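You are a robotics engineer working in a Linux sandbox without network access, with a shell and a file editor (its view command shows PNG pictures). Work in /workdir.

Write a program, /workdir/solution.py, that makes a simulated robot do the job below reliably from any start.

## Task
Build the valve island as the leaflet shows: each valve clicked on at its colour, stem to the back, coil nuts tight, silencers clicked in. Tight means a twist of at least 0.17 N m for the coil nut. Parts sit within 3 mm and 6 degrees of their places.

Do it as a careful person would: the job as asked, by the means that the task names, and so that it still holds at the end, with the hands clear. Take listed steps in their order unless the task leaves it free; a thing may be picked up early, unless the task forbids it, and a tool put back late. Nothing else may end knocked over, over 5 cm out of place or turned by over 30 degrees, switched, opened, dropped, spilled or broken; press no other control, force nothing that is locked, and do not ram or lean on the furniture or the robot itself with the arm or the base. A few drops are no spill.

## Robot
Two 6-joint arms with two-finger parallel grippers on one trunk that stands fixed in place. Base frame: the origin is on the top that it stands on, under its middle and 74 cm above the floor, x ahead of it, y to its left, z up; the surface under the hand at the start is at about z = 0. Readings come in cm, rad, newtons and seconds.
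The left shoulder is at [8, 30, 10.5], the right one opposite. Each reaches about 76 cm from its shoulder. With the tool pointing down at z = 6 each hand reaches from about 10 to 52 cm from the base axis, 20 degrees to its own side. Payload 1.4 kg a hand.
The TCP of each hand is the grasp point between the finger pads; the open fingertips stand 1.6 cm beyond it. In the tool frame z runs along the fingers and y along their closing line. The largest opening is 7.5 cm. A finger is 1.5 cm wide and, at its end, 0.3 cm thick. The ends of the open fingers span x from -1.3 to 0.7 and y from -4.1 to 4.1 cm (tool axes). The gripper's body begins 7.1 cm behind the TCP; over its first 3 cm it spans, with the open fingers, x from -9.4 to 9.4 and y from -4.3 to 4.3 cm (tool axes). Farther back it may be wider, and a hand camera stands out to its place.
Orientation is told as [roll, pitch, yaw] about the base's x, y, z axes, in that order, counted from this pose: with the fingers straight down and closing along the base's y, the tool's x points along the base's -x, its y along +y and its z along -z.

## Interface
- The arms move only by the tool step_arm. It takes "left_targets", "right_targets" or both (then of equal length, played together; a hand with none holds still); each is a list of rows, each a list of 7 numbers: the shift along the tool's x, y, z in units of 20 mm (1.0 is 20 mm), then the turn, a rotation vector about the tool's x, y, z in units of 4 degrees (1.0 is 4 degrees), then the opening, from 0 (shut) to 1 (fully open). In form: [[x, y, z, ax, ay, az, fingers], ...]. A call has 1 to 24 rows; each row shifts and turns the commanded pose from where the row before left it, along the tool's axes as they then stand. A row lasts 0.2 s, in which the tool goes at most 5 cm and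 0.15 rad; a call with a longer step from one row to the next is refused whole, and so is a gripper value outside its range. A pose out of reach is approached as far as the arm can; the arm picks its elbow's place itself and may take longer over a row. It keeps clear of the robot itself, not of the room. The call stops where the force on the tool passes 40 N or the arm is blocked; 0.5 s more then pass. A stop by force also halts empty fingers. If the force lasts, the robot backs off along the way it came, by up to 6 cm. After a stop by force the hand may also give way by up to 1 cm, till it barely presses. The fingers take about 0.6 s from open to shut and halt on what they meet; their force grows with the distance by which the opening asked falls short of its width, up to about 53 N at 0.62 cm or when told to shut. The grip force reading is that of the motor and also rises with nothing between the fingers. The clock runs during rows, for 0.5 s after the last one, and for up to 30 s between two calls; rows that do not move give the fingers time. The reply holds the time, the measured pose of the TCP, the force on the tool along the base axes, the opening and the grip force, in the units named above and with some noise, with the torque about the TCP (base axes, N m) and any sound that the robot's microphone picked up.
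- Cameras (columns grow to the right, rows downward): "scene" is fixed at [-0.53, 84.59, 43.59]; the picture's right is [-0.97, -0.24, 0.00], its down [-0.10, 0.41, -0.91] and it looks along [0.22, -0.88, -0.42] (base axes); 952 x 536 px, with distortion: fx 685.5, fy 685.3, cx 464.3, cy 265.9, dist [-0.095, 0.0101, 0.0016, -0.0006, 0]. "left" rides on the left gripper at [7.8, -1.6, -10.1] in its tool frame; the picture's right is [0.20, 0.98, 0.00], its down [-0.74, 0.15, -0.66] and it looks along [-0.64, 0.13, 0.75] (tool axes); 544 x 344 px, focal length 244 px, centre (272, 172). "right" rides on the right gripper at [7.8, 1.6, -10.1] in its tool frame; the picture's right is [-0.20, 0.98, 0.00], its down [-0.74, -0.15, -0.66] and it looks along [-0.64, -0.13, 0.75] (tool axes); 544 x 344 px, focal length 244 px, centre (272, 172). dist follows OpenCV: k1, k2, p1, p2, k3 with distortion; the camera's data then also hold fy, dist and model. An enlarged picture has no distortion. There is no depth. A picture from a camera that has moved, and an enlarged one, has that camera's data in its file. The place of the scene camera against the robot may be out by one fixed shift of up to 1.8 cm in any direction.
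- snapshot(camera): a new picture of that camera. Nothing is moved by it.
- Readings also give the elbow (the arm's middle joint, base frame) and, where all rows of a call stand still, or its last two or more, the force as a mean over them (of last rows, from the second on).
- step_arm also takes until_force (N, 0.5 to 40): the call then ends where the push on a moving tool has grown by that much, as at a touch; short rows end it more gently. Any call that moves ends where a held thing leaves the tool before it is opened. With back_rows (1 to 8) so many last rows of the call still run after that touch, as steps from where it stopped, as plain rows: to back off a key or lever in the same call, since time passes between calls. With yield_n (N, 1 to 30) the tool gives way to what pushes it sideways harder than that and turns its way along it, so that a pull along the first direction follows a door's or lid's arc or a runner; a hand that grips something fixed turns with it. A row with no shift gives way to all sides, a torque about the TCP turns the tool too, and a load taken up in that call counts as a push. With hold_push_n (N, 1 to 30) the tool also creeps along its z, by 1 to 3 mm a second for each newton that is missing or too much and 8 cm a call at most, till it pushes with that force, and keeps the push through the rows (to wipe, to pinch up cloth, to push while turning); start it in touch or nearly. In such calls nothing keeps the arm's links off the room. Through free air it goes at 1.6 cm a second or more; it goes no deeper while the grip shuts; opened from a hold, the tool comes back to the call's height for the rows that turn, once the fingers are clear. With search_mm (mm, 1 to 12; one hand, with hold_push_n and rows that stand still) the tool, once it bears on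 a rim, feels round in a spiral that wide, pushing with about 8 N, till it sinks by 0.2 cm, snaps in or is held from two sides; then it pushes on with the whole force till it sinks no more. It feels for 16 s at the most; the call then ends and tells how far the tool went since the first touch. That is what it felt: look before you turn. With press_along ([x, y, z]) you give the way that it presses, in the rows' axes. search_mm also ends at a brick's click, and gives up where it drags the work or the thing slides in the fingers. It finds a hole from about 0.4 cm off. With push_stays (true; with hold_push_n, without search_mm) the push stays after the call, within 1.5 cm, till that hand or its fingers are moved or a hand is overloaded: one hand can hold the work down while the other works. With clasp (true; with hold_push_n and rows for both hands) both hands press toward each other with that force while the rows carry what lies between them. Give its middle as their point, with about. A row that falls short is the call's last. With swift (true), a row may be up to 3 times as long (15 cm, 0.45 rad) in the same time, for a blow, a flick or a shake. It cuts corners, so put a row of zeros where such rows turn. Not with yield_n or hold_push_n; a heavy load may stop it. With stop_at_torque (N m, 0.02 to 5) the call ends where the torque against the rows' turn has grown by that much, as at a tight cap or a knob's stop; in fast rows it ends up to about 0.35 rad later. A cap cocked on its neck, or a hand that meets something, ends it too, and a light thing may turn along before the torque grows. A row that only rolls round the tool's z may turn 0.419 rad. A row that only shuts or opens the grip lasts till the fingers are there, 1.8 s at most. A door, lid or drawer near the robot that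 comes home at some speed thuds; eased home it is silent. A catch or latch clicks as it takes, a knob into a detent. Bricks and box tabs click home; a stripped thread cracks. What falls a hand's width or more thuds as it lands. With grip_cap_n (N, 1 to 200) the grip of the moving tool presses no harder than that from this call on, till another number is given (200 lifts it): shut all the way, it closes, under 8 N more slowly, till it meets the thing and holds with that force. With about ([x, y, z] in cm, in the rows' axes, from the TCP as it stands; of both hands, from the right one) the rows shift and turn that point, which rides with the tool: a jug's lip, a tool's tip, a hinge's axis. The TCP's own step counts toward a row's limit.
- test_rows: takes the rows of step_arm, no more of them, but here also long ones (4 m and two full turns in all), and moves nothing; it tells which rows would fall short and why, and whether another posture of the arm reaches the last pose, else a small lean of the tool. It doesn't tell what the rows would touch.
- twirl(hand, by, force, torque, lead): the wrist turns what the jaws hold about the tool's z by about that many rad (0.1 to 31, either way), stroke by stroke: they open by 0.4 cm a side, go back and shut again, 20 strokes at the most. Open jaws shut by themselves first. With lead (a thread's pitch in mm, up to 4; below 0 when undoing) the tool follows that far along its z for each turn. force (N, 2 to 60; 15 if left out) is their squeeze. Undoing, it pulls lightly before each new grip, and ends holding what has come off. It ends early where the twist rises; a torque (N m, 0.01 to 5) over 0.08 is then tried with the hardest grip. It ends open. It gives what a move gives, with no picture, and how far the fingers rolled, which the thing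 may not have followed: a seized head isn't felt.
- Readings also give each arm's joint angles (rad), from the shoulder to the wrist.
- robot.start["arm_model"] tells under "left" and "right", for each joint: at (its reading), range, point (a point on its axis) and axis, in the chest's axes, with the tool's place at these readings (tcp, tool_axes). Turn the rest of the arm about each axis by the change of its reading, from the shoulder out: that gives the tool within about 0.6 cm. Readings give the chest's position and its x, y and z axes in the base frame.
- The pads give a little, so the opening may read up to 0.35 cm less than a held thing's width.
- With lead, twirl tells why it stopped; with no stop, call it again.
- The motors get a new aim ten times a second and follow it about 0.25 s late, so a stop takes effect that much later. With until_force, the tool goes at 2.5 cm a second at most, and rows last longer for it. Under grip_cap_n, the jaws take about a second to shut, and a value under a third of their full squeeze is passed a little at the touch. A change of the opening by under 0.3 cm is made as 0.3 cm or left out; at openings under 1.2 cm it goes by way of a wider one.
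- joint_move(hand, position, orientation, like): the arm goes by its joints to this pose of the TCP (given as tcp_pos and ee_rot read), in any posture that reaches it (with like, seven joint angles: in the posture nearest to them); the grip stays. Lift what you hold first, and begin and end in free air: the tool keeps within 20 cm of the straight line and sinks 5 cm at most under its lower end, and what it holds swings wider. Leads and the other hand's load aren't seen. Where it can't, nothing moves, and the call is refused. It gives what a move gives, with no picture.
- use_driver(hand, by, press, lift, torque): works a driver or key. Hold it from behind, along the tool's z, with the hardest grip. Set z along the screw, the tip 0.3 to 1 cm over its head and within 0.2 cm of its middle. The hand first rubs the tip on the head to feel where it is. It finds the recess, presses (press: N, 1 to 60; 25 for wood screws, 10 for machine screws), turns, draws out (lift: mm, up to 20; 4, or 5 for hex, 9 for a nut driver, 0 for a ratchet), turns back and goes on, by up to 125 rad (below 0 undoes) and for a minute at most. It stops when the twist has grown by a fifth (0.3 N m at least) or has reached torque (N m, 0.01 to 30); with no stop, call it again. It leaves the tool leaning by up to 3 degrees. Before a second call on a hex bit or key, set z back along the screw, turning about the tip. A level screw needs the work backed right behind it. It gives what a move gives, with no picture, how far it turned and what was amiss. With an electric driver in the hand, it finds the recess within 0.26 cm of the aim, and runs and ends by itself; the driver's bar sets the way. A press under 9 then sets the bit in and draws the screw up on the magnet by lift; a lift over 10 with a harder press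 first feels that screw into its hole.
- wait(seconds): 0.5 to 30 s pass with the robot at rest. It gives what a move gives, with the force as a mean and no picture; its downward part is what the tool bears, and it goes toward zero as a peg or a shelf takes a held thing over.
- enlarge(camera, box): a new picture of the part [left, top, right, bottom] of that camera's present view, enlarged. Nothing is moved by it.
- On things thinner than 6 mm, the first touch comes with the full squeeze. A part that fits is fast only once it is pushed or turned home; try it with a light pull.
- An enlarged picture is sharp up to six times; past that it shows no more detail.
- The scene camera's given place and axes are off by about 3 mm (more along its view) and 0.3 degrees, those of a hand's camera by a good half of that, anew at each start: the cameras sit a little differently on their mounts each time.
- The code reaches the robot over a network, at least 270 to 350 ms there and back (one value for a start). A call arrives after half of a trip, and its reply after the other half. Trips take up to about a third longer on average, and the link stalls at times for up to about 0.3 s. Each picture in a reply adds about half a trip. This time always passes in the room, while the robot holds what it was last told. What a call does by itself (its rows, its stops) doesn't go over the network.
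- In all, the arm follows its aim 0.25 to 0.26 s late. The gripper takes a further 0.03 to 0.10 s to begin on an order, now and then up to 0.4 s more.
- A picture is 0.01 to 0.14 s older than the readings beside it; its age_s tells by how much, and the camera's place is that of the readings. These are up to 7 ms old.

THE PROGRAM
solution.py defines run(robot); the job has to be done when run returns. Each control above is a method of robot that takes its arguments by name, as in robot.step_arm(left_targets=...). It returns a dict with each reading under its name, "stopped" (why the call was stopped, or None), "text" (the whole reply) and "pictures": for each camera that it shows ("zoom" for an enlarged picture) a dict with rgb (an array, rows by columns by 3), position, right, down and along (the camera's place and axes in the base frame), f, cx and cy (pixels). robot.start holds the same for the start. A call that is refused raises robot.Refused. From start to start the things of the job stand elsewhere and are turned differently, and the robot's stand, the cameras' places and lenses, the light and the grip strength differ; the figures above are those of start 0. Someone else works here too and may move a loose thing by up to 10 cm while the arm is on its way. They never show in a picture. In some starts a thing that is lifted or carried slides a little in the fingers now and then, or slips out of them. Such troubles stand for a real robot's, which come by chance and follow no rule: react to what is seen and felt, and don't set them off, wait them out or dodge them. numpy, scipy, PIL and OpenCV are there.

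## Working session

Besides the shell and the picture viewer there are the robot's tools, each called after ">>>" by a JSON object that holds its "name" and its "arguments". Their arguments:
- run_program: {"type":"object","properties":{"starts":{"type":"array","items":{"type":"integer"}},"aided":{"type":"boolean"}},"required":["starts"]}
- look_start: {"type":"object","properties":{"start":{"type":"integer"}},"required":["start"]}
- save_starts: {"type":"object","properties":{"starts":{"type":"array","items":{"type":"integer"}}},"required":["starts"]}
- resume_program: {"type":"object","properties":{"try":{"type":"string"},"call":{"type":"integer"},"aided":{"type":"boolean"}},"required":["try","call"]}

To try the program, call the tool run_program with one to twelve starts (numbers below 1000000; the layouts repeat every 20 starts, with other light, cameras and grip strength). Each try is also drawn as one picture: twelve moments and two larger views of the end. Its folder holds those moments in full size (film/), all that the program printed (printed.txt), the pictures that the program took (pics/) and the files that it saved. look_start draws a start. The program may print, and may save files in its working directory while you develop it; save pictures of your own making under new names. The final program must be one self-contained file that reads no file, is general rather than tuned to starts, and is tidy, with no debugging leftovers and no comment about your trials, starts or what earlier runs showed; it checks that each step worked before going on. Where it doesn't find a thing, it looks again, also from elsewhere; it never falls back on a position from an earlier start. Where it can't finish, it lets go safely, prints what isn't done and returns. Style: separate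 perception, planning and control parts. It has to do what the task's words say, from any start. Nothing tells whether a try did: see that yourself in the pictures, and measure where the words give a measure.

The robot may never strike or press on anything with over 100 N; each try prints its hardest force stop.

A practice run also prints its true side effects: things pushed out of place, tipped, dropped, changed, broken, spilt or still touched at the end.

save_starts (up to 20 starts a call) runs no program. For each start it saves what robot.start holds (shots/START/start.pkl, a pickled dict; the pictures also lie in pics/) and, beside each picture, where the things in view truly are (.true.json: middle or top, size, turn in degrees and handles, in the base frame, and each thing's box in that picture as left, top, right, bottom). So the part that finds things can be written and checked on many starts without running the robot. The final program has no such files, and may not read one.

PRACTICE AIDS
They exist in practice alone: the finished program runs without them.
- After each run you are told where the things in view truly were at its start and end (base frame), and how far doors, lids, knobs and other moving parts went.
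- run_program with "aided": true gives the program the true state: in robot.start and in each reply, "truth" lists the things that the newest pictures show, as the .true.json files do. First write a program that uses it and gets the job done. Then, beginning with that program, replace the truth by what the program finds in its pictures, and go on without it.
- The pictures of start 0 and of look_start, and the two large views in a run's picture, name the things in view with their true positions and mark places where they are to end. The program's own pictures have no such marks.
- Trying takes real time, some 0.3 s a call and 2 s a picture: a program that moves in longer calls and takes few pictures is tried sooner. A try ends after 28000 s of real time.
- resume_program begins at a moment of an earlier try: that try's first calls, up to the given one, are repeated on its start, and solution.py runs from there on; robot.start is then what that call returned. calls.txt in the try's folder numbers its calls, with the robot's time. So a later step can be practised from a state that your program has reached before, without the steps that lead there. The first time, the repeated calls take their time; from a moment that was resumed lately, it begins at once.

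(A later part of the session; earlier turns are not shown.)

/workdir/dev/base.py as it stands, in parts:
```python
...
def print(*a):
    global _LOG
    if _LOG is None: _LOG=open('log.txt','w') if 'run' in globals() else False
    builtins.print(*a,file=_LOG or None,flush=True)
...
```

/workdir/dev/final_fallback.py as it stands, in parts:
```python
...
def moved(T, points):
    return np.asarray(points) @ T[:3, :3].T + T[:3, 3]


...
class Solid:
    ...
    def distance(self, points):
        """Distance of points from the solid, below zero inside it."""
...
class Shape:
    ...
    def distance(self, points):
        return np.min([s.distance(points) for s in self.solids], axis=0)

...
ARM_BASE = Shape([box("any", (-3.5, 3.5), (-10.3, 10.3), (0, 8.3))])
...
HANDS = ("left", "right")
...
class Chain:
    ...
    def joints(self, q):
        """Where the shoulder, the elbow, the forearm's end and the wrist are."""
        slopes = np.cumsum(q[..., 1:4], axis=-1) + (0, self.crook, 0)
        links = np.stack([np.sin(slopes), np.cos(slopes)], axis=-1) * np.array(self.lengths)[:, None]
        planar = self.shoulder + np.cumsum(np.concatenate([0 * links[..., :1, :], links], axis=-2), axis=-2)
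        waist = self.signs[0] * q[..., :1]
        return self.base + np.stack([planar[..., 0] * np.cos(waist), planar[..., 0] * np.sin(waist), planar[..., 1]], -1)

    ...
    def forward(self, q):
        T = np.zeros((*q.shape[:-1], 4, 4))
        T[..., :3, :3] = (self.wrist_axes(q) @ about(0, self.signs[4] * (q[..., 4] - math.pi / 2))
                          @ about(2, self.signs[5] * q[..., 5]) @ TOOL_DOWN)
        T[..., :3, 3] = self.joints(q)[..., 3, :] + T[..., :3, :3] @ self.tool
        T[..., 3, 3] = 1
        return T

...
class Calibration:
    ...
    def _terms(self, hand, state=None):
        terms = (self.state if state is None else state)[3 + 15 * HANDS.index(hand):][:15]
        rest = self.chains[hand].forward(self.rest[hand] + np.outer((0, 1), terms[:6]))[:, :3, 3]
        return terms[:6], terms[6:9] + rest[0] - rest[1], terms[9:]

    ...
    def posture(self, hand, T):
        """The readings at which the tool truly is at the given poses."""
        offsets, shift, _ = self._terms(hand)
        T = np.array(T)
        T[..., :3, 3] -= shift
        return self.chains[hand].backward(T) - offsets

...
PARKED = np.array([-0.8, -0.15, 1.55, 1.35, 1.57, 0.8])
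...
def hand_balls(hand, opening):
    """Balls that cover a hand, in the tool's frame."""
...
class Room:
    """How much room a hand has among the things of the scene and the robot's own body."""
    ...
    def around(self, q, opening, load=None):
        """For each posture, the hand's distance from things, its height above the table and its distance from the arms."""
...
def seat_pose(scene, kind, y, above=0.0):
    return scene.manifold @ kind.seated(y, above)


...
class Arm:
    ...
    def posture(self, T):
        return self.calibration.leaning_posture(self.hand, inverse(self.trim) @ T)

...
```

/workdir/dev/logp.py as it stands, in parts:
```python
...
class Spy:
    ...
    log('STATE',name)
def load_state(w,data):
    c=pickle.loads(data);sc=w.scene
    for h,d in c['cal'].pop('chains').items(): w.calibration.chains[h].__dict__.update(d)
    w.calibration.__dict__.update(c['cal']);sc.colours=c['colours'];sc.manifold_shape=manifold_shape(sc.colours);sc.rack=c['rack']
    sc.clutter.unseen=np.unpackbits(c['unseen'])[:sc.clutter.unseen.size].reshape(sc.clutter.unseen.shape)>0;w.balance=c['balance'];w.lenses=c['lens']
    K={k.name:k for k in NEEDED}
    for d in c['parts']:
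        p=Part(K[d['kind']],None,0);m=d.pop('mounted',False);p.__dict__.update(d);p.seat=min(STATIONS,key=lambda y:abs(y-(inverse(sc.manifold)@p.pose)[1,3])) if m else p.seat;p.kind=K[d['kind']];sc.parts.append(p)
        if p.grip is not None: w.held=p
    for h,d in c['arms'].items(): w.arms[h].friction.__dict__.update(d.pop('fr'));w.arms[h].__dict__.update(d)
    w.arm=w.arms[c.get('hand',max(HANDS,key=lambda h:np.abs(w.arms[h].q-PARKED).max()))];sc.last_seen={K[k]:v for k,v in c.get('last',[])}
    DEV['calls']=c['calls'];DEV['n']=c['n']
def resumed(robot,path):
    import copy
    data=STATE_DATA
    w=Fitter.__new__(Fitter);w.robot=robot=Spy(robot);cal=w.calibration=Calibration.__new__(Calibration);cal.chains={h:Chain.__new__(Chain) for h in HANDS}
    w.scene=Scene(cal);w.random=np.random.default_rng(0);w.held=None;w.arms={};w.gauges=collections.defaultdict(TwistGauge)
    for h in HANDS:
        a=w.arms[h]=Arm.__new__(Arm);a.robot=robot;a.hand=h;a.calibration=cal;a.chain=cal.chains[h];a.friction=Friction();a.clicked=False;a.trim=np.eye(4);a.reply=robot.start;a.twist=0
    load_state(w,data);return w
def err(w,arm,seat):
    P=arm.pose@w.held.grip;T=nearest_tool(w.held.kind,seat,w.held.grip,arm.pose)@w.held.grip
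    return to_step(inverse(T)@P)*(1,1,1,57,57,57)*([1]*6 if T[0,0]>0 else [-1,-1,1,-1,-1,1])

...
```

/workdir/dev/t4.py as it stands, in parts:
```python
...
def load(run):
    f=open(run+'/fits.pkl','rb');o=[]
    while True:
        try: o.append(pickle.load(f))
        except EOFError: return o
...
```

```bash
cd /workdir; grep -h -A1 "take gasket" runs/037_start{0,10,12,13,14,15,17,19,25}/log.txt runs/031*/log.txt | grep -v '^--' | cut -c1-200 | sed 's/TRUTH//; s/take gasket//'
```

```text
[144 c51 p17]  left shift [0.23 0.02 0.04] tilt 7 open 5.0 q 0.95  [43.2, 11.8, 1.6] yaw -90.0 tilt 0 err [ 0.24 -0.18  0.05] -> -5.8
[151 c55 p17]   at grasp [ 0.   -0.08  0.03] width 2.92 3.0 13.4
[178 c73 p22]  left shift [0.13 0.25 0.02] tilt 7 open 5.0 q 0.94  [43.2, 23.8, 1.6] yaw -90.0 tilt 0 err [0.07 0.05 0.02] -> 0.0
[184 c77 p22]   at grasp [ 0.09 -0.07  0.12] width 2.92 3.0 12.9
[219 c100 p27]  left shift [0.19 0.21 0.04] tilt 7 open 5.0 q 0.95  [43.2, 17.8, 1.6] yaw -90.0 tilt 0 err [0.17 0.04 0.03] -> 5.8
[228 c105 p27]   at grasp [ 0.02 -0.03 -0.01] width 2.94 3.0 9.5
[153 c51 p17]  left shift [ 0.   -0.23 -0.02] tilt 7 open 5.0 q 0.95  [43.2, 6.8, 1.6] yaw -90.0 tilt 0 err [ 0.09 -0.02 -0.01] -> 5.8
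[161 c55 p17]   at grasp [ 0.01 -0.02  0.09] width 2.92 3.0 12.1
[192 c75 p22]  left shift [-0.03 -0.14 -0.05] tilt 7 open 5.0 q 0.95  [43.2, 12.8, 1.6] yaw -90.0 tilt 0 err [ 0.02  0.12 -0.04] -> 0.0
[201 c80 p22]   at grasp [0.04 0.05 0.04] width 2.92 3.0 11.9
[219 c91 p24]  left shift [-0.24 -0.15 -0.06] tilt 7 open 5.0 q 0.94  [43.2, 13.0, 1.6] yaw -90.0 tilt 0 err [-0.03  0.03 -0.05] -> 0.0
[226 c95 p24]   at grasp [ 0.04 -0.04  0.12] width 2.92 3.0 13.0
[261 c118 p29]  left shift [ 0.05  0.05 -0.1 ] tilt 7 open 5.0 q 0.93  [43.2, 18.8, 1.6] yaw -90.0 tilt 0 err [ 0.01  0.24 -0.09] -> -5.8
[269 c123 p29]   at grasp [-0.03 -0.06  0.  ] width 2.93 3.0 12.8
[149 c49 p16]  left shift [ 0.34 -0.41  0.01] tilt 7 open 5.0 q 0.94  [48.2, 8.8, 1.6] yaw -90.0 tilt 0 err [-0.15 -0.42  0.01] -> 0.0
[159 c55 p16]   at grasp [ 0.07  0.05 -0.21] width 2.96 3.0 9.3
[193 c78 p21]  left shift [ 0.45  0.06 -0.13] tilt 14 open 5.0 q 0.92  [48.2, 2.8, 1.6] yaw -90.0 tilt 0 err [ 0.05  0.05 -0.13] -> 5.8
[202 c83 p21]   at grasp [ 0.07 -0.05 -0.09] width 2.93 3.0 13.9
[244 c108 p26]  right shift [0.49 0.13 0.08] tilt 15 open 5.0 q 0.90  [48.3, -3.1, 1.6] yaw -92.0 tilt 0 err [0.22 0.12 0.06] -> -5.8
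[256 c115 p26]   at grasp [ 0.11 -0.11 -0.29] width 2.94 3.0 14.2
[144 c49 p16]  left shift [ 0.2  -0.17  0.  ] tilt 7 open 5.0 q 0.94  [48.2, 8.8, 1.6] yaw -90.0 tilt 0 err [ 0.02 -0.17  0.  ] -> 5.8
[153 c54 p16]   at grasp [ 0.06 -0.02 -0.15] width 2.94 3.0 12.6
[184 c75 p21]  left shift [ 0.19 -0.05 -0.02] tilt 14 open 5.0 q 0.94  [48.2, 2.8, 1.6] yaw -90.0 tilt 0 err [ 0.02 -0.02 -0.02] -> 0.0
[192 c80 p21]   at grasp [-0.08  0.01 -0.34] width 2.94 3.0 14.0
[230 c103 p26]  right shift [ 0.35 -0.14  0.06] tilt 14 open 5.0 q 0.93  [48.2, -3.2, 1.6] yaw -90.0 tilt 0 err [ 0.18 -0.09  0.06] -> -5.8
[242 c110 p26]   at grasp [ 0.14 -0.04 -0.05] width 2.94 3.0 13.1
[139 c48 p16]  left shift [ 0.4   0.07 -0.05] tilt 7 open 5.0 q 0.92  [48.4, 17.7, 1.6] yaw -90.0 tilt 0 err [ 0.17 -0.03 -0.04] -> -5.8
[146 c52 p16]   at grasp [-0.05 -0.11  0.03] width 2.95 3.0 14.9
[179 c74 p21]  left shift [ 0.15  0.08 -0.11] tilt 7 open 5.0 q 0.93  [48.2, 11.8, 1.6] yaw -90.0 tilt 0 err [-0.06 -0.07 -0.11] -> 5.8
[188 c79 p21]   at grasp [ 0.06 -0.01  0.01] width 2.93 3.0 14.0
[219 c99 p26]  left shift [ 0.08  0.36 -0.13] tilt 7 open 5.0 q 0.92  [48.2, 23.8, 1.6] yaw -90.0 tilt 0 err [-0.01  0.31 -0.12] -> 0.0
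[225 c103 p26]   at grasp [ 0.08 -0.05 -0.04] width 2.93 3.0 12.7
[155 c49 p16]  left shift [ 0.16 -0.11  0.01] tilt 7 open 5.0 q 0.95  [48.2, 12.8, 1.6] yaw -90.0 tilt 0 err [ 0.05 -0.15  0.01] -> 5.8
[163 c53 p16]   at grasp [-0.    0.02 -0.13] width 2.92 3.0 14.5
[229 c95 p25]  left shift [ 0.17  0.13 -0.  ] tilt 7 open 5.0 q 0.95  [48.2, 18.8, 1.6] yaw -90.0 tilt 0 err [-0.06  0.05  0.  ] -> -5.8
[239 c100 p25]   at grasp [-0.09  0.02  0.06] width 2.92 3.0 12.9
[264 c116 p30]  left shift [ 0.08  0.09 -0.05] tilt 15 open 5.0 q 0.95  [48.2, 6.8, 1.6] yaw -90.0 tilt 0 err [-0.01  0.02 -0.06] -> 0.0
[271 c120 p30]   at grasp [-0.08  0.05 -0.06] width 2.92 3.0 13.7
[305 c138 p34]  right shift [0.52 0.1  0.01] tilt 0 open 5.0 q 0.93  [35.1, -9.5, 0.2] yaw -90.0 tilt 0 err [-0.02 -0.08 -0.04] -> 0.0
[314 c143 p34]   at grasp [ 0.01  0.01 -0.  ] width 2.92 3.0 14.9
[152 c49 p16]  left shift [ 0.37 -0.21 -0.07] tilt 7 open 5.0 q 0.93  [43.2, 13.8, 1.6] yaw -90.0 tilt 0 err [ 0.1  -0.23 -0.06] -> -5.8
[161 c54 p16]   at grasp [ 0.02 -0.02 -0.04] width 2.92 3.0 14.0
[188 c72 p21]  left shift [ 0.06  0.12 -0.18] tilt 7 open 5.0 q 0.90  [43.2, 7.8, 1.6] yaw -90.0 tilt 0 err [-0.15  0.02 -0.18] -> 5.8
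[195 c76 p21]   at grasp [-0.09 -0.07  0.03] width 2.92 3.0 10.8
[225 c95 p26]  left shift [ 0.12  0.02 -0.15] tilt 7 open 5.0 q 0.92  [43.2, 1.8, 1.6] yaw -90.0 tilt 0 err [-0.18 -0.03 -0.15] -> 0.0
[232 c99 p26]   at grasp [-0.06 -0.07 -0.04] width 2.92 3.0 13.9
[146 c49 p16]  left shift [ 0.04 -0.23  0.13] tilt 7 open 5.0 q 0.93  [48.2, 8.8, 1.6] yaw -90.0 tilt 0 err [ 0.2  -0.1   0.14] -> 5.8
[157 c55 p16]   at grasp [-0.01 -0.01 -0.26] width 2.96 3.0 9.8
[191 c77 p21]  left shift [0.17 0.08 0.02] tilt 15 open 5.0 q 0.95  [48.2, 2.8, 1.6] yaw -90.0 tilt 0 err [0.21 0.19 0.01] -> -5.8
[203 c84 p21]   at grasp [-0.17  0.02 -0.35] width 2.92 3.0 14.2
[235 c103 p26]  right shift [ 0.15 -0.06  0.06] tilt 22 open 5.0 q 0.90  [48.2, -3.2, 1.6] yaw -90.0 tilt 0 err [0.19 0.06 0.07] -> 0.0
[245 c109 p26]   at grasp [-0.02 -0.06 -0.14] width 2.92 3.0 13.5
[155 c51 p17]  right shift [ 0.28  0.16 -0.06] tilt 0 open 5.0 q 0.88  [43.2, -8.2, 1.6] yaw -90.0 tilt 0 err [ 0.27 -0.03 -0.04] -> 5.8
[164 c56 p17]   at grasp [ 0.07 -0.12 -0.06] width 2.96 3.0 13.7
[206 c80 p22]  left shift [-0.07  0.01  0.15] tilt 0 open 5.0 q 0.92  [43.2, 3.8, 1.6] yaw -90.0 tilt 0 err [ 0.21 -0.12  0.16] -> 0.0
[217 c86 p22]   at grasp [ 0.06  0.02 -0.07] width 2.93 3.0 13.9
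[256 c108 p27]  right shift [-0.1  -0.07 -0.07] tilt 7 open 5.0 q 0.93  [43.2, -2.2, 1.6] yaw -90.0 tilt 0 err [ 0.02 -0.23 -0.06] -> -5.8
[263 c112 p27]   at grasp [ 0.14 -0.01  0.14] width 2.96 3.0 9.4
[140 c48 p16]  left shift [ 0.08 -0.09  0.05] tilt 0 open 5.0 q 0.97  [43.2, 22.8, 1.6] yaw -90.0 tilt 0 err [ 0.13 -0.31  0.05] -> -5.8
[141 c50 p16]    TEXT every row is in reach
[177 c72 p21]  left shift [-0.01 -0.2   0.09] tilt 0 open 5.0 q 0.95  [43.2, 16.8, 1.6] yaw -90.0 tilt 0 err [ 0.14 -0.37  0.09] -> 5.8
[179 c74 p21]    TEXT every row is in reach
[214 c96 p26]  left shift [0.08 0.13 0.12] tilt 0 open 5.0 q 0.95  [43.3, 28.5, 1.6] yaw -88.0 tilt 0 err [ 0.03 -0.1   0.13] -> 0.0
[216 c98 p26]    TEXT every row is in reach
[152 c51 p17]  left shift [-0.15 -0.06 -0.02] tilt 0 open 5.0 q 0.91  [38.2, 8.8, 1.6] yaw -90.0 tilt 0 err [-0.15 -0.04 -0.01] -> 0.0
[154 c53 p17]    TEXT every row is in reach
[188 c74 p22]  left shift [-0.07 -0.09 -0.11] tilt 0 open 5.0 q 0.92  [38.2, 2.8, 1.6] yaw -90.0 tilt 0 err [-0.12 -0.05 -0.1 ] -> 5.8
[190 c76 p22]    TEXT every row is in reach
[274 c121 p34]  right shift [ 0.18  0.08 -0.05] tilt 0 open 5.0 q 0.94  [38.2, -3.2, 1.6] yaw -90.0 tilt 0 err [ 0.07 -0.03 -0.08] -> -5.8
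[276 c123 p34]    TEXT every row is in reach
[150 c49 p16]  right shift [0.69 0.31 0.1 ] tilt 7 open 5.0 q 0.91  [48.2, -3.2, 1.6] yaw -90.0 tilt 0 err [0.72 0.27 0.12] -> -5.8
[153 c51 p16]    TEXT every row is in reach
[207 c81 p21]  left shift [ 0.2  -0.04  0.11] tilt 14 open 5.0 q 0.89  [48.2, 8.8, 1.6] yaw -90.0 tilt 0 err [ 0.18 -0.1   0.11] -> 5.8
[209 c83 p21]    TEXT every row is in reach
[246 c105 p26]  left shift [0.06 0.15 0.02] tilt 22 open 5.0 q 0.88  [48.2, 2.8, 1.6] yaw -90.0 tilt 0 err [0.18 0.13 0.03] -> 0.0
[247 c107 p26]    TEXT every row is in reach
[151 c51 p17]  right shift [ 0.19  0.16 -0.04] tilt 0 open 5.0 q 0.91  [43.2, -8.2, 1.6] yaw -90.0 tilt 0 err [ 0.4  -0.13 -0.04] -> -5.8
[152 c53 p17]    TEXT every row is in reach
[199 c79 p22]  left shift [ 0.19  0.13 -0.02] tilt 7 open 5.0 q 0.94  [43.2, 3.8, 1.6] yaw -90.0 tilt 0 err [ 0.52 -0.12 -0.01] -> 5.8
[200 c81 p22]    TEXT every row is in reach
[236 c101 p27]  right shift [0.03 0.11 0.04] tilt 7 open 5.0 q 0.93  [43.2, -2.2, 1.6] yaw -90.0 tilt 0 err [ 0.27 -0.16  0.04] -> 0.0
[238 c103 p27]    TEXT every row is in reach
[146 c49 p16]  left shift [ 0.32 -0.21  0.08] tilt 7 open 5.0 q 0.94  [48.2, 8.8, 1.6] yaw -90.0 tilt 0 err [ 0.2  -0.17  0.08] -> 0.0
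[149 c51 p16]    TEXT every row is in reach
[195 c77 p21]  right shift [ 0.21 -0.04 -0.01] tilt 14 open 5.0 q 0.94  [48.2, -3.2, 1.6] yaw -90.0 tilt 0 err [ 0.04  0.04 -0.01] -> 5.8
[197 c79 p21]    TEXT every row is in reach
[244 c105 p26]  left shift [-0.02 -0.11 -0.09] tilt 14 open 5.0 q 0.93  [48.2, 2.8, 1.6] yaw -90.0 tilt 0 err [-0.13 -0.06 -0.09] -> -5.8
[245 c107 p26]    TEXT every row is in reach
[149 c49 p16]  left shift [ 0.19 -0.21  0.16] tilt 8 open 5.0 q 0.92  [48.3, 8.4, 1.6] yaw -91.0 tilt 0 err [ 0.38 -0.21  0.16] -> -5.8
[150 c51 p16]    TEXT every row is in reach
[217 c91 p23]  left shift [ 0.08 -0.02 -0.13] tilt 14 open 5.0 q 0.92  [48.2, 2.8, 1.6] yaw -90.0 tilt 0 err [ 0.02 -0.07 -0.14] -> 0.0
[218 c93 p23]    TEXT every row is in reach
[269 c121 p28]  right shift [0.1  0.09 0.14] tilt 15 open 5.0 q 0.95  [48.2, -3.2, 1.6] yaw -90.0 tilt 0 err [0.05 0.03 0.14] -> 5.8
[271 c123 p28]    TEXT every row is in reach
[316 c147 p33]  right shift [ 0.06 -0.09  0.09] tilt 0 open 5.0 q 0.94  [20.2, -2.4, 0.2] yaw -90.0 tilt 0 err [-0.02 -0.19  0.1 ] -> 5.8
[317 c149 p33]    TEXT every row is in reach
[146 c49 p16]  left shift [ 0.5  -0.23  0.03] tilt 7 open 5.0 q 0.93  [48.2, 18.8, 1.6] yaw -90.0 tilt 0 err [ 0.09 -0.33  0.01] -> 5.8
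[149 c51 p16]    TEXT every row is in reach
[191 c77 p21]  left shift [ 0.42 -0.28  0.12] tilt 7 open 5.0 q 0.92  [48.2, 12.8, 1.6] yaw -90.0 tilt 0 err [ 0.1  -0.34  0.1 ] -> -5.8
[194 c79 p21]    TEXT every row is in reach
[226 c99 p26]  left shift [ 0.35 -0.12  0.02] tilt 15 open 5.0 q 0.93  [48.2, 6.8, 1.6] yaw -90.0 tilt 0 err [ 0.03 -0.19  0.01] -> 0.0
[228 c101 p26]    TEXT every row is in reach
[154 c55 p18]  left shift [ 0.31 -0.68  0.16] tilt 15 open 5.0 q 0.93  [48.2, 2.8, 1.6] yaw -90.0 tilt 0 err [-0.29 -0.67  0.15] -> 0.0
[156 c57 p18]    TEXT every row is in reach
[201 c82 p23]  right shift [ 0.34 -0.19  0.09] tilt 15 open 5.0 q 0.88  [48.2, -3.2, 1.6] yaw -90.0 tilt 0 err [ 0.09 -0.17  0.09] -> -5.8
[203 c84 p23]    TEXT every row is in reach
[259 c118 p30]  left shift [-0.16  0.23 -0.04] tilt 7 open 5.0 q 0.94  [48.2, 8.8, 1.6] yaw -90.0 tilt 0 err [-0.13 -0.3  -0.01] -> 5.8
[261 c120 p30]    TEXT every row is in reach
```

```bash
cd /workdir; grep -v "  grip\|off seat\|over\|entered" runs/037_start13/log.txt | cut -c1-330 | tail -32; echo; grep -v "  grip\|off seat\|over\|entered" runs/037_start14/log.txt | cut -c1-220 | tail -22 | head -16; grep -h "fall short\|out of reach" runs/037_start{12,25}/log.txt | cut -c1-400
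```

```text
[120 c46 p15] survey ['left', 'right'] [False, True, True, False, False, False, True, False, True, True, False, False, True, True, True]
[120 c46 p15] STATE survey
[144 c49 p16] take gasket left shift [ 0.2  -0.17  0.  ] tilt 7 open 5.0 q 0.94 TRUTH [48.2, 8.8, 1.6] yaw -90.0 tilt 0 err [ 0.02 -0.17  0.  ] -> 5.8
[153 c54 p16]   at grasp [ 0.06 -0.02 -0.15] width 2.94 3.0 12.6
[179 c72 p20] STATE p1
[184 c75 p21] take gasket left shift [ 0.19 -0.05 -0.02] tilt 14 open 5.0 q 0.94 TRUTH [48.2, 2.8, 1.6] yaw -90.0 tilt 0 err [ 0.02 -0.02 -0.02] -> 0.0
[192 c80 p21]   at grasp [-0.08  0.01 -0.34] width 2.94 3.0 14.0
[219 c98 p25] STATE p2
[230 c103 p26] take gasket right shift [ 0.35 -0.14  0.06] tilt 14 open 5.0 q 0.93 TRUTH [48.2, -3.2, 1.6] yaw -90.0 tilt 0 err [ 0.18 -0.09  0.06] -> -5.8
[242 c110 p26]   at grasp [ 0.14 -0.04 -0.05] width 2.94 3.0 13.1
[273 c130 p30] STATE p3
[279 c133 p31] take red valve right shift [-0.08 -0.16 -0.04] tilt 0 open 6.3 q 0.80 TRUTH [35.3, -9.6, 1.6] yaw 118.0 tilt 90 err [-0.15 -0.1  -0.05] -> None
[286 c138 p31]   at grasp [0.08 0.02 0.04] width 5.58 5.6 51.0
[322 c152 p34] take red valve right shift [-0.51 -0.15  0.01] tilt 37 open 7.5 q 0.81 TRUTH [18.4, -21.7, 1.6] yaw -90.0 tilt 90 err [-0.42 -0.04  0.01] -> None
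[323 c153 p34]    TEXT right hand out of reach, approached as far as the arm can: row 1 (row 1: the arm would meet the robot's body; short by 0.5 cm and 0.017 rad)
[323 c153 p34] TROUBLE the right arm was stopped: out of reach
[323 c154 p34]    TEXT right hand would fall short: row 1, 2, 3, 4, 5, 6, 7, 8 (row 1: the arm would meet the robot's body; short by 0.6 cm and 0.017 rad; no clear posture reaches the last pose from here; it does with the t
[328 c158 p34]    TEXT right hand would fall short: row 2, 3 (row 2: the arm would meet the robot's body; short by 0.4 cm and 0.0 rad; no clear posture reaches the last pose from here; it does with the tool turned by [0.017
[328 c158 p34] TROUBLE the right arm would meet the robot
[332 c161 p34]    TEXT right hand would fall short: row 9, 10, 11 (row 9: the arm would meet the robot's body; short by 1.5 cm and 0.035 rad; no clear posture reaches the last pose from here; it does with the tool turned by
[332 c161 p34] TROUBLE the right arm would meet the robot
[336 c164 p34]    TEXT right hand would fall short: row 16, 17, 18, 19 (row 16: the arm would meet the robot's body; short by 0.8 cm and 0.035 rad; no clear posture reaches the last pose from here; it does with the tool tur
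[336 c164 p34] TROUBLE the right arm would meet the robot
[336 c165 p34]    TEXT right hand would fall short: row 11, 12, 13 (row 11: the arm would meet the robot's body; short by 0.5 cm and 0.017 rad; no clear posture reaches the last pose from here; it does with the tool turned 
[336 c165 p34] TROUBLE the right arm would meet the robot
[336 c166 p34]    TEXT right hand would fall short: row 11, 12, 13 (row 11: the arm would meet the robot's body; short by 0.5 cm and 0.017 rad; no clear posture reaches the last pose from here; it does with the tool turned 
[336 c166 p34] TROUBLE the right arm would meet the robot
[336 c167 p34]    TEXT right hand would fall short: row 11, 12, 13 (row 11: the arm would meet the robot's body; short by 0.5 cm and 0.017 rad; no clear posture reaches the last pose from here; it does with the tool turned 
[336 c167 p34] TROUBLE the right arm would meet the robot
[336 c168 p34]    TEXT right hand would fall short: row 11, 12, 13 (row 11: the arm would meet the robot's body; short by 0.5 cm and 0.017 rad; no clear posture reaches the last pose from here; it does with the tool turned 
[336 c168 p34] TROUBLE the right arm would meet the robot
[361 c170 p34] END real 287 s cpu 52

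[459 c229 p50] take blue valve left shift [ 0.11  0.27 -0.07] tilt 0 open 7.5 q 0.85 TRUTH [37.8, 17.7, 1.6] yaw 173.0 tilt 90 err [ 0.13  0.28 -0.09] -> None
[465 c233 p50]   at grasp [-0.08 -0.05  0.03] width 5.59 5.6 54.3
[493 c246 p53] take blue valve left shift [-0.61 -0.08 -0.06] tilt 37 open 7.5 q 0.83 TRUTH [38.5, 26.1, 1.6] yaw 110.0 tilt 90 err [-0.07 -0.04 -0.06] -> None
[502 c251 p53]   at grasp [ 0.01 -0.07  0.13] width 5.57 5.6 53.7
[528 c263 p56] take blue valve left shift [ 0.4   0.54 -0.04] tilt 0 open 5.2 q 0.87 TRUTH [27.9, 34.1, 3.4] yaw -130.0 tilt 0 err [-0.    0.31 -0.09] -> -5.8
[538 c268 p56]   at grasp [0.07 0.1  0.05] width 3.17 3.2 54.1
[563 c282 p59]    push 10 [-0.    0.04  0.27] [0.9, 0.0, 13.5] False
[565 c283 p59]    push 13 [0.09 0.14 0.21] [-0.6, -1.2, 16.1] False
[567 c284 p59]    push 16 [0.07 0.13 0.1 ] [-0.1, 1.3, 18.9] False
[569 c285 p59]    TEXT heard: snap
[569 c285 p59]    push 19 [-0.01  0.08 -0.22] [1.1, -0.6, 21.5] True
[576 c289 p60] STATE p6
[581 c293 p62] label [ 2.    0.   -0.93 -2.14] -111.13594121871827 TRUTH [12.9, 2.0, 1.4] yaw -112.0 tilt 0 err [-0.08 -0.31  0.16]
[588 c295 p62] TROUBLE no free route
[588 c295 p62] TROUBLE no free route
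[588 c295 p62] TROUBLE no free route
[1440 c637 p100]    TEXT left hand would fall short: row 23 (row 23: the arm would meet the robot's body; short by 0.3 cm and 0.035 rad; no clear posture reaches the last pose from here; it does with the tool turned by [-0.20
[1539 c655 p106]    TEXT right hand would fall short: row 1, 2 (row 1: the arm would meet the robot's body; short by 0.6 cm and 0.035 rad; another posture of the arm reaches the last pose)
```

```bash
cd /workdir; cat src/f_kinematics.py; cat dev/s8.py; ls dev
```

```text
# ======================================================================================
# Kinematics of the arms, and their calibration against the manifold
# ======================================================================================

HANDS = ("left", "right")
TOOL_DOWN = np.diag([-1.0, 1.0, -1.0])
STIFFNESS = np.array([80.0, 80.0, 80.0, 10.0, 10.0, 10.0])


def about(axis, angles):
    """Rotations about one of the three axes, for an array of angles."""
    i, j = (axis + 1) % 3, (axis + 2) % 3
    R = np.zeros((*np.shape(angles), 3, 3))
    R[..., axis, axis] = 1
    R[..., i, i] = R[..., j, j] = np.cos(angles)
    R[..., j, i] = np.sin(angles)
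    R[..., i, j] = -R[..., j, i]
    return R


def read_pose(reply, hand):
    roll, pitch, yaw = reply[hand + "_ee_rot"]
    return frame(reply[hand + "_tcp_pos"], about(2, yaw) @ about(1, pitch) @ about(0, roll) @ TOOL_DOWN)


def read_camera(picture):
    u, _, v = np.linalg.svd(np.c_[picture["right"], picture["down"], picture["along"]])
    return frame(picture["position"], u @ v)


class Chain:
    """An arm with a waist, three pitch joints and a wrist whose two axes meet. Works on arrays of postures."""

    def __init__(self, model, chest):
        used = [i for i, (low, high) in enumerate(model["range"]) if high > low]
        at, points, axes, self.limits = (np.array(model[k], float)[used] for k in ("at", "point", "axis", "range"))
        self.signs = np.sign([axes[0, 2], 1, 1, 1, axes[4, 0], axes[5, 2]])
        self.base = (points[0] + chest) * (1, 1, 0)
        wrist = points[5] + axes[5] * ((points[4] - points[5]) @ axes[5])
        upper, fore = points[2] - points[1], points[3] - points[2]
        self.shoulder = np.array([np.hypot(*(points[1] - points[0])[:2]), points[1, 2] + chest[2]])
        self.lengths = [np.linalg.norm(link) for link in (upper, fore, wrist - points[3])]
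        self.crook = angle_between(upper, fore) - at[2]
        self.tool = np.array(model["tool_axes"]) @ (model["tcp"] - wrist)
        self.barred = []

    def joints(self, q):
        """Where the shoulder, the elbow, the forearm's end and the wrist are."""
        slopes = np.cumsum(q[..., 1:4], axis=-1) + (0, self.crook, 0)
        links = np.stack([np.sin(slopes), np.cos(slopes)], axis=-1) * np.array(self.lengths)[:, None]
        planar = self.shoulder + np.cumsum(np.concatenate([0 * links[..., :1, :], links], axis=-2), axis=-2)
        waist = self.signs[0] * q[..., :1]
        return self.base + np.stack([planar[..., 0] * np.cos(waist), planar[..., 0] * np.sin(waist), planar[..., 1]], -1)

    def wrist_axes(self, q):
        return about(2, self.signs[0] * q[..., 0]) @ about(1, q[..., 1:4].sum(-1) - math.pi)

    def forward(self, q):
        T = np.zeros((*q.shape[:-1], 4, 4))
        T[..., :3, :3] = (self.wrist_axes(q) @ about(0, self.signs[4] * (q[..., 4] - math.pi / 2))
                          @ about(2, self.signs[5] * q[..., 5]) @ TOOL_DOWN)
        T[..., :3, 3] = self.joints(q)[..., 3, :] + T[..., :3, :3] @ self.tool
        T[..., 3, 3] = 1
        return T

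    def backward(self, T):
        """The postures for tool poses, whatever the joints' limits."""
        wrist = T[..., :3, 3] - T[..., :3, :3] @ self.tool - self.base
        waist = np.arctan2(wrist[..., 1], wrist[..., 0])
        R = about(2, -waist) @ T[..., :3, :3] @ TOOL_DOWN
        pitch = np.arctan2(R[..., 0, 2], R[..., 2, 2]) + math.pi
        lean, roll = -np.arcsin(np.clip(R[..., 1, 2], -1, 1)), np.arctan2(R[..., 1, 0], R[..., 1, 1])
        upper, fore, drop = self.lengths
        out = np.hypot(wrist[..., 0], wrist[..., 1]) - drop * np.sin(pitch) - self.shoulder[0]
        up = wrist[..., 2] - drop * np.cos(pitch) - self.shoulder[1]
        bend = np.arccos(np.clip((out ** 2 + up ** 2 - upper ** 2 - fore ** 2) / (2 * upper * fore), -1, 1))
        shoulder = np.arctan2(out, up) - np.arctan2(fore * np.sin(bend), upper + fore * np.cos(bend))
        elbow = bend - self.crook
        return self.signs * np.stack([waist, shoulder, elbow, pitch - shoulder - elbow, lean, roll], -1) + (
            0, 0, 0, 0, math.pi / 2, 0)

    def margin(self, q):
        """How far postures are from the nearest limit of a joint, or from a stretched elbow."""
        return np.minimum(np.minimum(q - self.limits[:, 0], self.limits[:, 1] - q).min(-1), q[..., 2] - 0.55)

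    def slope(self, q, point):
        """How a point of the tool moves with each joint."""
        poses = self.forward(q + 1e-5 * np.eye(7, 6))
        places = poses[:, :3, :3] @ point + poses[:, :3, 3]
        return (places[:6] - places[6]) / 1e-5

    def wind_up(self, q, force, point):
        """How far the joints' aims must lead for the tool to press with a force (N) at a point of its own."""
        return self.slope(q, point) @ force / 100 / STIFFNESS


class Calibration:
    """Where the tools and their cameras truly are for given readings; learnt from sights of the manifold.

    The state holds the manifold's place and turn, then for each arm six joint offsets, a shift and
    a small step of the camera on its mount.
    """

    RESIDUE = spread(0.09, 0.35 * DEG)

    def __init__(self, start):
        self.chains = {h: Chain(start["arm_model"][h], np.array(start["chest position"])) for h in HANDS}
        self.mounts = {h: inverse(read_pose(start, h)) @ read_camera(start["pictures"][h]) for h in HANDS}
        self.rest = {h: self.chains[h].backward(read_pose(start, h)) for h in HANDS}
        arm = np.r_[np.array([1, 1, 1.5, 3.5, 3, 1.5]) * DEG, [0.35] * 3, [0.15] * 3, [0.2 * DEG] * 3]
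        self.state, self.covariance = np.zeros(33), np.diag(np.r_[30, 30, 0.3, arm, arm] ** 2)

    def _terms(self, hand, state=None):
        terms = (self.state if state is None else state)[3 + 15 * HANDS.index(hand):][:15]
        rest = self.chains[hand].forward(self.rest[hand] + np.outer((0, 1), terms[:6]))[:, :3, 3]
        return terms[:6], terms[6:9] + rest[0] - rest[1], terms[9:]

    def manifold(self, state=None):
        x, y, turn = (self.state if state is None else state)[:3]
        return frame((x, y, 0), about(2, turn))

    def tool(self, hand, q, state=None):
        offsets, shift, _ = self._terms(hand, state)
        T = self.chains[hand].forward(q + offsets)
        T[..., :3, 3] += shift
        return T

    def mount(self, hand, state=None):
        return self.mounts[hand] @ from_step(self._terms(hand, state)[2])

    def camera(self, hand, q, state=None):
        return self.tool(hand, q, state) @ self.mount(hand, state)

    def posture(self, hand, T):
        """The readings at which the tool truly is at the given poses."""
        offsets, shift, _ = self._terms(hand)
        T = np.array(T)
        T[..., :3, 3] -= shift
        return self.chains[hand].backward(T) - offsets

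    def leaning_posture(self, hand, T):
        """As posture; but where the wrist cannot pitch down so far, the tool leans outward as little as it must."""
        chain, T = self.chains[hand], np.array(T)
        for _ in range(5):
            q = self.posture(hand, T)
            excess, waist = np.maximum(0, q[..., 3] - chain.limits[3, 1] + 0.035), chain.signs[0] * q[..., 0]
            T[..., :3, :3] = about(2, waist) @ about(1, -0.6 * excess) @ about(2, -waist) @ T[..., :3, :3]
        return q

    def expect(self, hand, q, state=None):
        """The manifold's pose in the camera, its change with the state, and the noise of that model."""
        state = self.state if state is None else state
        seen = [inverse(self.camera(hand, q, x)) @ self.manifold(x) for x in state + 1e-5 * np.eye(34, 33, -1)]
        slope = np.array([to_step(inverse(seen[0]) @ T) for T in seen[1:]]).T / 1e-5
        lever = adjoint(inverse(self.manifold(state)) @ self.tool(hand, q, state))
        return seen[0], slope, lever @ self.RESIDUE @ lever.T

    def doubt(self, hand, q):
        """Covariance of a small step of the manifold, as that camera would see it."""
        _, slope, noise = self.expect(hand, q)
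        return slope @ self.covariance @ slope.T + noise

    def learn(self, hand, q, seen, covariance):
        """Takes in the manifold's pose as one camera saw it."""
        state = self.state
        for _ in range(3):
            expected, slope, noise = self.expect(hand, q, state)
            gain = self.covariance @ slope.T @ np.linalg.inv(slope @ self.covariance @ slope.T + noise + covariance)
            state = self.state + gain @ (to_step(inverse(expected) @ seen) + slope @ (state - self.state))
        self.state = state
        self.covariance = self.covariance - gain @ slope @ self.covariance
        self.covariance = (self.covariance + self.covariance.T) / 2

    def blend(self, hand, q, seen, covariance):
        """The likeliest pose of the manifold in the camera, from a sight of it and from the model."""
        expected, _, noise = self.expect(hand, q)
        return expected @ from_step(noise @ np.linalg.solve(noise + covariance, to_step(inverse(expected) @ seen)))
from s5 import *
class Cal:
    chains=ch
    def tool(s,h,q): return ch[h].forward(q)
class Sc:
    calibration=Cal();manifold_shape=None
    def bodies(s,w): return []
old=np.array([-0.8, -0.4, 1.75, 1.35, 1.57, 0.8])
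G=np.zeros(len(D))
for h in HANDS:
  for op in set(OP):
    I=[i for i,d in enumerate(D) if d[0]==h and d[4]==op];room=Room(Sc(),h,dict.fromkeys(HANDS,old))
    if I: G[I]=room.around(np.array([D[i][1] for i in I]),op)[0]
m=np.sort(G[(L>0)&(G>0)]).round(1);print('missed',len(m),(L>0).sum(),m[-50:]);m=np.sort(G[(L==0)&(G<0)]).round(1);print('false',len(m),np.percentile(m,[0,5,25,50]))
for i in np.flatnonzero((L>0)&(G>.6)): print(D[i][0],L[i],short[i],G[i].round(1),D[i][1].round(1),Tm[i,:3,3].round(1),J[i,2].round(0),J[i,3].round(0))
base.py
build.sh
c1.py
cache.py
d1.py
d5.py
d6.py
e1.py
e10.py
e11.py
e12.py
e2.py
e3.py
e4.py
e5.py
e6.py
e7.py
e8.py
e9.py
e_settle.py
e_stair.py
e_survey.py
final_fallback.py
g1.py
k1.pkl
k1.py
k2.py
k3.py
lib.py
logp.py
m.sh
m1.py
m2.py
mont.py
p1.py
p2.py
plot.py
q1.py
r1.py
rb.sh
reach.py
s1.py
s2.py
s3.py
s4.py
s5.py
s6.py
s7.py
s8.py
sub.py
sum.sh
t.py
t1.py
t2.py
t3.py
t4.py
t5.py
t6.py
tune.py
why.py
```

```bash
cd /workdir; sed -n '148,158p' runs/037_start13/calls.txt | cut -c1-200; ls runs/037_start13/pics | tail -4; cat dev/s5.py; cat dev/p2.py | head -30; cat dev/lib.py
```

```text
148 309.8 s step_arm
149 311.9 s test_rows
150 317.5 s step_arm
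151 322.1 s step_arm
152 322.4 s enlarge
153 323.6 s step_arm
154 323.8 s test_rows
155 324.1 s test_rows
156 327.1 s step_arm
157 328.1 s joint_move
158 329.0 s test_rows
174_zoom.json
174_zoom.png
183_zoom.json
183_zoom.png
from lib import *
import s1,s4
from scipy.optimize import minimize
ch=s4.ch
D=[(*d,4.0) for d in s1.D]+s4.D;L=np.array([d[2] for d in D]);short=np.array([d[3] for d in D])
def mir(h,p): return p*(1,1 if h=='left' else -1,1)
def seg(p,a,b):
    a=np.asarray(a,float);b=np.asarray(b,float);d=b-a
    t=np.clip(((p-a)*d).sum(-1)/((d*d).sum(-1)+1e-9),0,1);return np.linalg.norm(p-a-t[...,None]*d,axis=-1)
Tm=np.array([ch[d[0]].forward(d[1]) for d in D]);J=np.array([mir(d[0],ch[d[0]].joints(d[1])) for d in D]);S=np.array([1 if d[0]=='left' else -1 for d in D]);OP=np.array([d[4] for d in D])
WX=np.array([mir(d[0],ch[d[0]].wrist_axes(d[1])[:,0]) for d in D])
M=np.stack([S*0+1,S,S*0+1],1)[:,None]
def tool(P,op=0):
    P=np.asarray(P,float);Q=P[None]*M+np.sign(P[:,1])[None,:,None]*M*Y*OP[:,None,None]/2*op
    return (np.einsum('nij,nkj->nki',Tm[:,:3,:3],Q)+Tm[:,None,:3,3])*M
G=dict(tip=tool([(x,y*.2,1.6) for x in(.6,-.7) for y in(1,-1)],1),
 root=tool([(x,y*w,z) for x,w,z in((.7,2.3,-6),(-5.6,1.7,-4),(-9.4,2.3,-5.6),(-2.7,.75,-.7)) for y in(1,-1)],1),
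 palm=tool([(x,y,z) for x in(-9.4,-4.3,.8) for y in(-4.3,0,4.3) for z in(-9.4,-6.4)]),
 neck=tool([(-4.4,0,z) for z in(-11,-14,-17)]),wrist=np.stack([J[:,2],J[:,3],J[:,3]+5*WX],1))
nm='tip root palm neck wrist lens stalk lx ly lz baseR baseH shR upR tR tH poleR px ouR ofR'.split()
x0=np.array([0,.4,.5,3.6,4,2,1.1,8.7,-1.8,-10.9,5,7,5,4.3,5,6,3.5,-12,5,7.5])
oj=ch['right'].joints(np.array([-0.8, -0.4, 1.75, 1.35, 1.57, 0.8]))
def parts(x):
    lens=x[7:10];H=[*G.values(),tool([lens]),tool(np.linspace((-1.4,0,-12),lens,5)[:-1])]
    g=np.concatenate([[i]*a.shape[1] for i,a in enumerate(H)]);H=np.concatenate(H,1);r=x[g];r[g==0]=0
    ds=[seg(H,(6,30,0),(6,30,x[11]))-x[10],np.linalg.norm(H-J[:,None,0],axis=2)-x[12],np.where(g==4,99,seg(H,J[:,None,0],J[:,None,1])-x[13]),
        seg(H,(0,0,0),(0,0,x[15]))-x[14],seg(H,(0,0,0),(x[17],0,60))-x[16],seg(H,(6,-30,0),(6,-30,x[11]))-x[10],seg(H,oj[0],oj[1])-x[18],seg(H,oj[1],oj[2])-x[19]]
    return np.array(ds)-r,g
def loss(x):
    d=parts(x)[0].min((0,2));return (np.minimum(np.logaddexp(0,np.where(L>0,d+.5*np.minimum(short,1),-d)/.3),8)).sum()+.1*((x-x0)**2).sum()
if __name__=='__main__':
  r=minimize(loss,x0,method='L-BFGS-B',options=dict(maxiter=40,eps=.02));x=r.x;print(r.fun,dict(zip(nm,x.round(1).tolist())));np.save('/tmp/x.npy',x)
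  p,g=parts(x);d=p.min((0,2));print('missed',np.sort(d[(L>0)&(d>0)]).round(1)[-40:],'false',np.sort(d[(L==0)&(d<0)]).round(1)[:40])
  who=collections.Counter((int(p[:,i].min(1).argmin()),nm[g[p[:,i].min(0).argmin()]]) for i in np.flatnonzero(L>0));print(who)
  print(collections.Counter((int(p[:,i].min(1).argmin()),nm[g[p[:,i].min(0).argmin()]]) for i in np.flatnonzero((L>0)&(d>.5))))
  print(collections.Counter((int(p[:,i].min(1).argmin()),nm[g[p[:,i].min(0).argmin()]]) for i in np.flatnonzero((L==0)&(d<-.5))))
from lib import *
start=pickle.load(open('../shots/0/start.pkl','rb'))
cal=Calibration(start);cal.state[:3]=(30,0,0);sc=Scene(cal);sc.colours=COLOURS;sc.manifold_shape=manifold_shape(COLOURS);sc.clutter.unseen[:]=False;sc.clutter.unseen[0,-4:,-4:,:2]=True
def best(kind,x,y):
    p=Part(kind,frame((x,y,0),about(2,.4))@kind.rests[0][0],1);sc.parts=[p]
    c=Carrying(sc,p,[seat_of(sc,kind,0.)],np.zeros((3,3)))
    N=np.flatnonzero(c.place==0);N=N[np.argsort(c.cost[N])];b=(np.inf,0)
    for n in N[:400]:
        if c.cost[n]>b[0]: break
        c._check(n);b=min(b,(c.cost[n],n))
    return b[0],(c.hand[b[1]],math.degrees(math.acos(-c.tool[b[1]][2,2])))
for x,y in((12.7,37.1),(13.4,23.1),(11.8,20.6),(14.6,26.8),(2.9,16.5),(13.6,20.4),(13.3,12)): print(x,y,best(NUT,x,y))
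print('   '+''.join('%3d'%y for y in range(44,-1,-2)))
for x in range(20,-3,-2): print('%3d'%x+''.join('  .' if not np.isfinite((b:=best(NUT,x,y))[0]) else '%s%2d'%('LR'[b[1][0]],b[1][1]) for y in range(44,-1,-2)))
import glob,os,pickle,sys,time,json
_src=''.join(open(f).read() for f in sorted(glob.glob('/workdir/src/[a-y]_*.py')))
def show(*a): pass
def log(*a): pass
def truth_of(*a): return ''
open('/tmp/core_src.py','w').write(_src)
exec(compile(_src,'/tmp/core_src.py','exec'))
np.set_printoptions(precision=3,suppress=True,linewidth=170)
def rpose(r,h):
    a=r[h+'_ee_rot'];return frame(r[h+'_tcp_pos'],rotation(Z*a[2])@rotation(Y*a[1])@rotation(X*a[0])@np.diag([-1.,1,-1]))
def rcam(p):
    U,_,V=np.linalg.svd(np.c_[p['right'],p['down'],p['along']]);return frame(p['position'],U@V)
def draw(view,fits,s=1,img=None,flip=True):
    im=np.clip(view.rgb*view.balance,0,255).astype(np.uint8)[:,:,::-1].copy() if img is None else img
    if s!=1 and img is None: im=cv2.resize(im,None,fx=s,fy=s,interpolation=cv2.INTER_CUBIC)
    for f in fits:
        e=f.edges
        if e is None: continue
        px=view.project(moved(inverse(e.camera)@f.pose,e.points));w=e.nearest(e.linearised(f.pose)[0],1.5)[1]
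        for p,k in zip(px,w): cv2.circle(im,(int((p[0]*s-.5)*16),int((p[1]*s-.5)*16)),12,(0,255,0) if k>.4 else (255,0,255),-1,cv2.LINE_AA,4)
    return im[::-1,::-1].copy() if flip else im
def sheet(ims,cols,out='/workdir/v/a.png'):
    H=max(i.shape[0] for i in ims);W=max(i.shape[1] for i in ims)
    ims=[cv2.copyMakeBorder(i,0,H-i.shape[0],0,W-i.shape[1],cv2.BORDER_CONSTANT) for i in ims]
    while len(ims)%cols: ims.append(np.zeros_like(ims[0]))
    cv2.imwrite(out,np.vstack([np.hstack(ims[i:i+cols]) for i in range(0,len(ims),cols)]))
def label(im,t): cv2.putText(im,t,(3,14),0,.5,(0,0,0),3);cv2.putText(im,t,(3,14),0,.5,(255,255,255),1);return im
def load_survey(path):
    d=pickle.load(open(path,'rb'))
    for s in d['shots']: s['pic']['rgb']=cv2.imdecode(s['pic']['rgb'],1)
    return d
```

View /workdir/runs/037_start13/film.png

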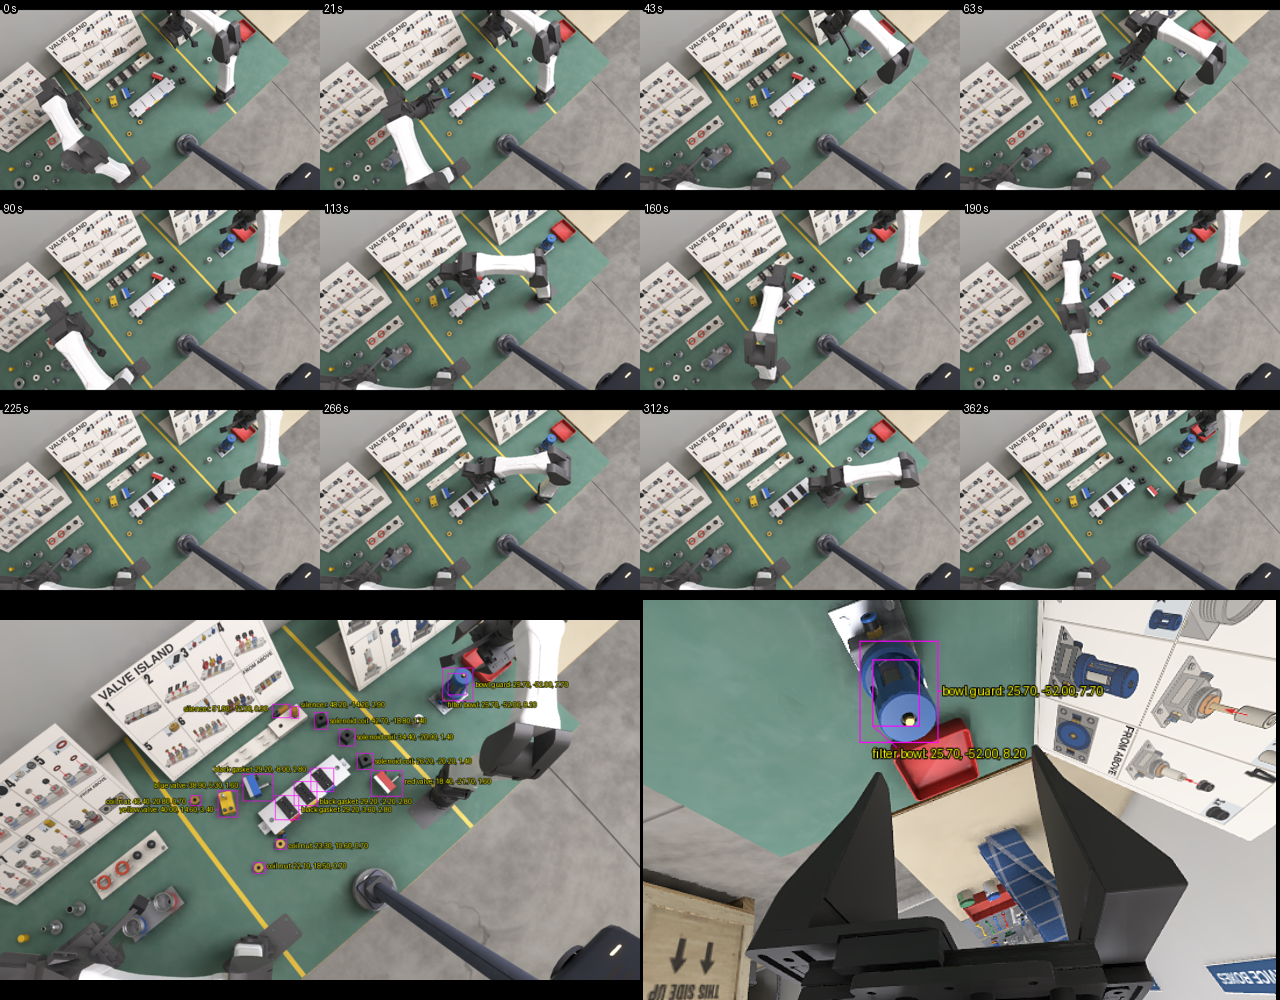

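```bash
cd /workdir/dev; cat > st.py <<'E'
from lib import *
_l=open('/workdir/dev/logp.py').read()
DEV={}
exec(_l[_l.index('def load_state'):_l.index('def err(')].replace('Spy(robot)','robot'))
class R: start=None
def state(run,name):
    global STATE_DATA
    d=glob.glob('/workdir/runs/%s'%run)[0];STATE_DATA=open('%s/state_%s.pkl'%(d,name),'rb').read()
    w=resumed(R(),'')
    for p in w.scene.parts:
        if p.mounted: p.pose=seat_pose(w.scene,p.kind,p.seat)
    return w
def fits(run):
    out=[];f=open('/workdir/runs/%s/fits.pkl'%run,'rb')
    while True:
        try: out.append(pickle.load(f))
        except EOFError: return out
E
cat > /tmp/a.py <<'E'
from st import *
w=state('037_start13','p3');F=fits('037_start13');f=F[-1];print(f['n'],f['tool'])
cal=w.calibration;q=cal.posture('right',f['tool']);print(q,cal.chains['right'].joints(q),cal.chains['right'].forward(q),cal._terms('right'))
room=Room(w.scene,'right',dict.fromkeys(HANDS,PARKED));print(room.around(q[None],7.5).T)
cover=hand_balls('right',7.5);P=moved(f['tool'],cover[:,:3]);J=cal.chains['right'].joints(q)
g=np.linalg.norm(P[:,None]-np.linspace(J[0],J[1],7),axis=2)-4.6-cover[:,3:];i=np.unravel_index(g.argmin(),g.shape);print(g.min(),cover[i[0]],i[1])
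d=ARM_BASE.distance(P-cal.chains['right'].base)-cover[:,3];print(d.min(),cover[d.argmin()])
print('---- 14')
w=state('037_start14','p6');F=fits('037_start14');cal=w.calibration
for f in F[-2:]: print(f['n'],f['name'],f['tool'][:3,3],f['tool'][:3,2])
f=F[-1]
for h in HANDS:
  q=cal.posture(h,f['tool']);print(h,q,Room(w.scene,h,dict.fromkeys(HANDS,PARKED)).around(q[None],.4).T)
E
PYTHONPATH=. python /tmp/a.py; tail -12 ../runs/037_start14/calls.txt;  tail -14 ../runs/037_start14/log.txt | cut -c1-200
```

```text
284 567.6 s step_arm
285 569.4 s step_arm
286 570.8 s step_arm
287 572.3 s step_arm
288 576.3 s step_arm
289 576.6 s enlarge
290 577.4 s test_rows
291 581.6 s step_arm
292 581.9 s snapshot
293 582.5 s enlarge
294 583.2 s test_rows
295 588.6 s step_arm
[569 c285 p59]    TEXT heard: snap
[569 c285 p59]    push 19 [-0.01  0.08 -0.22] [1.1, -0.6, 21.5] True
[576 c289 p60]   off seat blue valve q 0.88 0.87 share 0.95 [-0.02 -0.    0.11 -0.35  0.01 -0.16] TRUTH [29.2, 7.0, 6.4] yaw -90.0 tilt 0 err [-0.04  0.08  0.06]
[576 c289 p60] STATE p6
[581 c293 p62] label [ 2.    0.   -0.93 -2.14] -111.13594121871827 TRUTH [12.9, 2.0, 1.4] yaw -112.0 tilt 0 err [-0.08 -0.31  0.16]
[588 c295 p62] TROUBLE no free route
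[588 c295 p62] TROUBLE no free route
[588 c295 p62] TROUBLE no free route
[588 c295 p62] TROUBLE no free route
[588 c295 p62] TROUBLE no free route
[588 c295 p62] TROUBLE no free route
[588 c295 p62] TROUBLE no free route
[588 c295 p62] TROUBLE no free route
[588 c295 p62] END real 428 s cpu 96Traceback (most recent call last):
  File "/tmp/a.py", line 1, in <module>
    from st import *
  File "/workdir/dev/st.py", line 1, in <module>
    from lib import *
  File "/workdir/dev/lib.py", line 7, in <module>
    exec(compile(_src,'/tmp/core_src.py','exec'))
    ~~~~^^^^^^^^^^^^^^^^^^^^^^^^^^^^^^^^^^^^^^^^^
  File "/tmp/core_src.py", line 13, in <module>
    import cv2
ModuleNotFoundError: No module named 'cv2'
```

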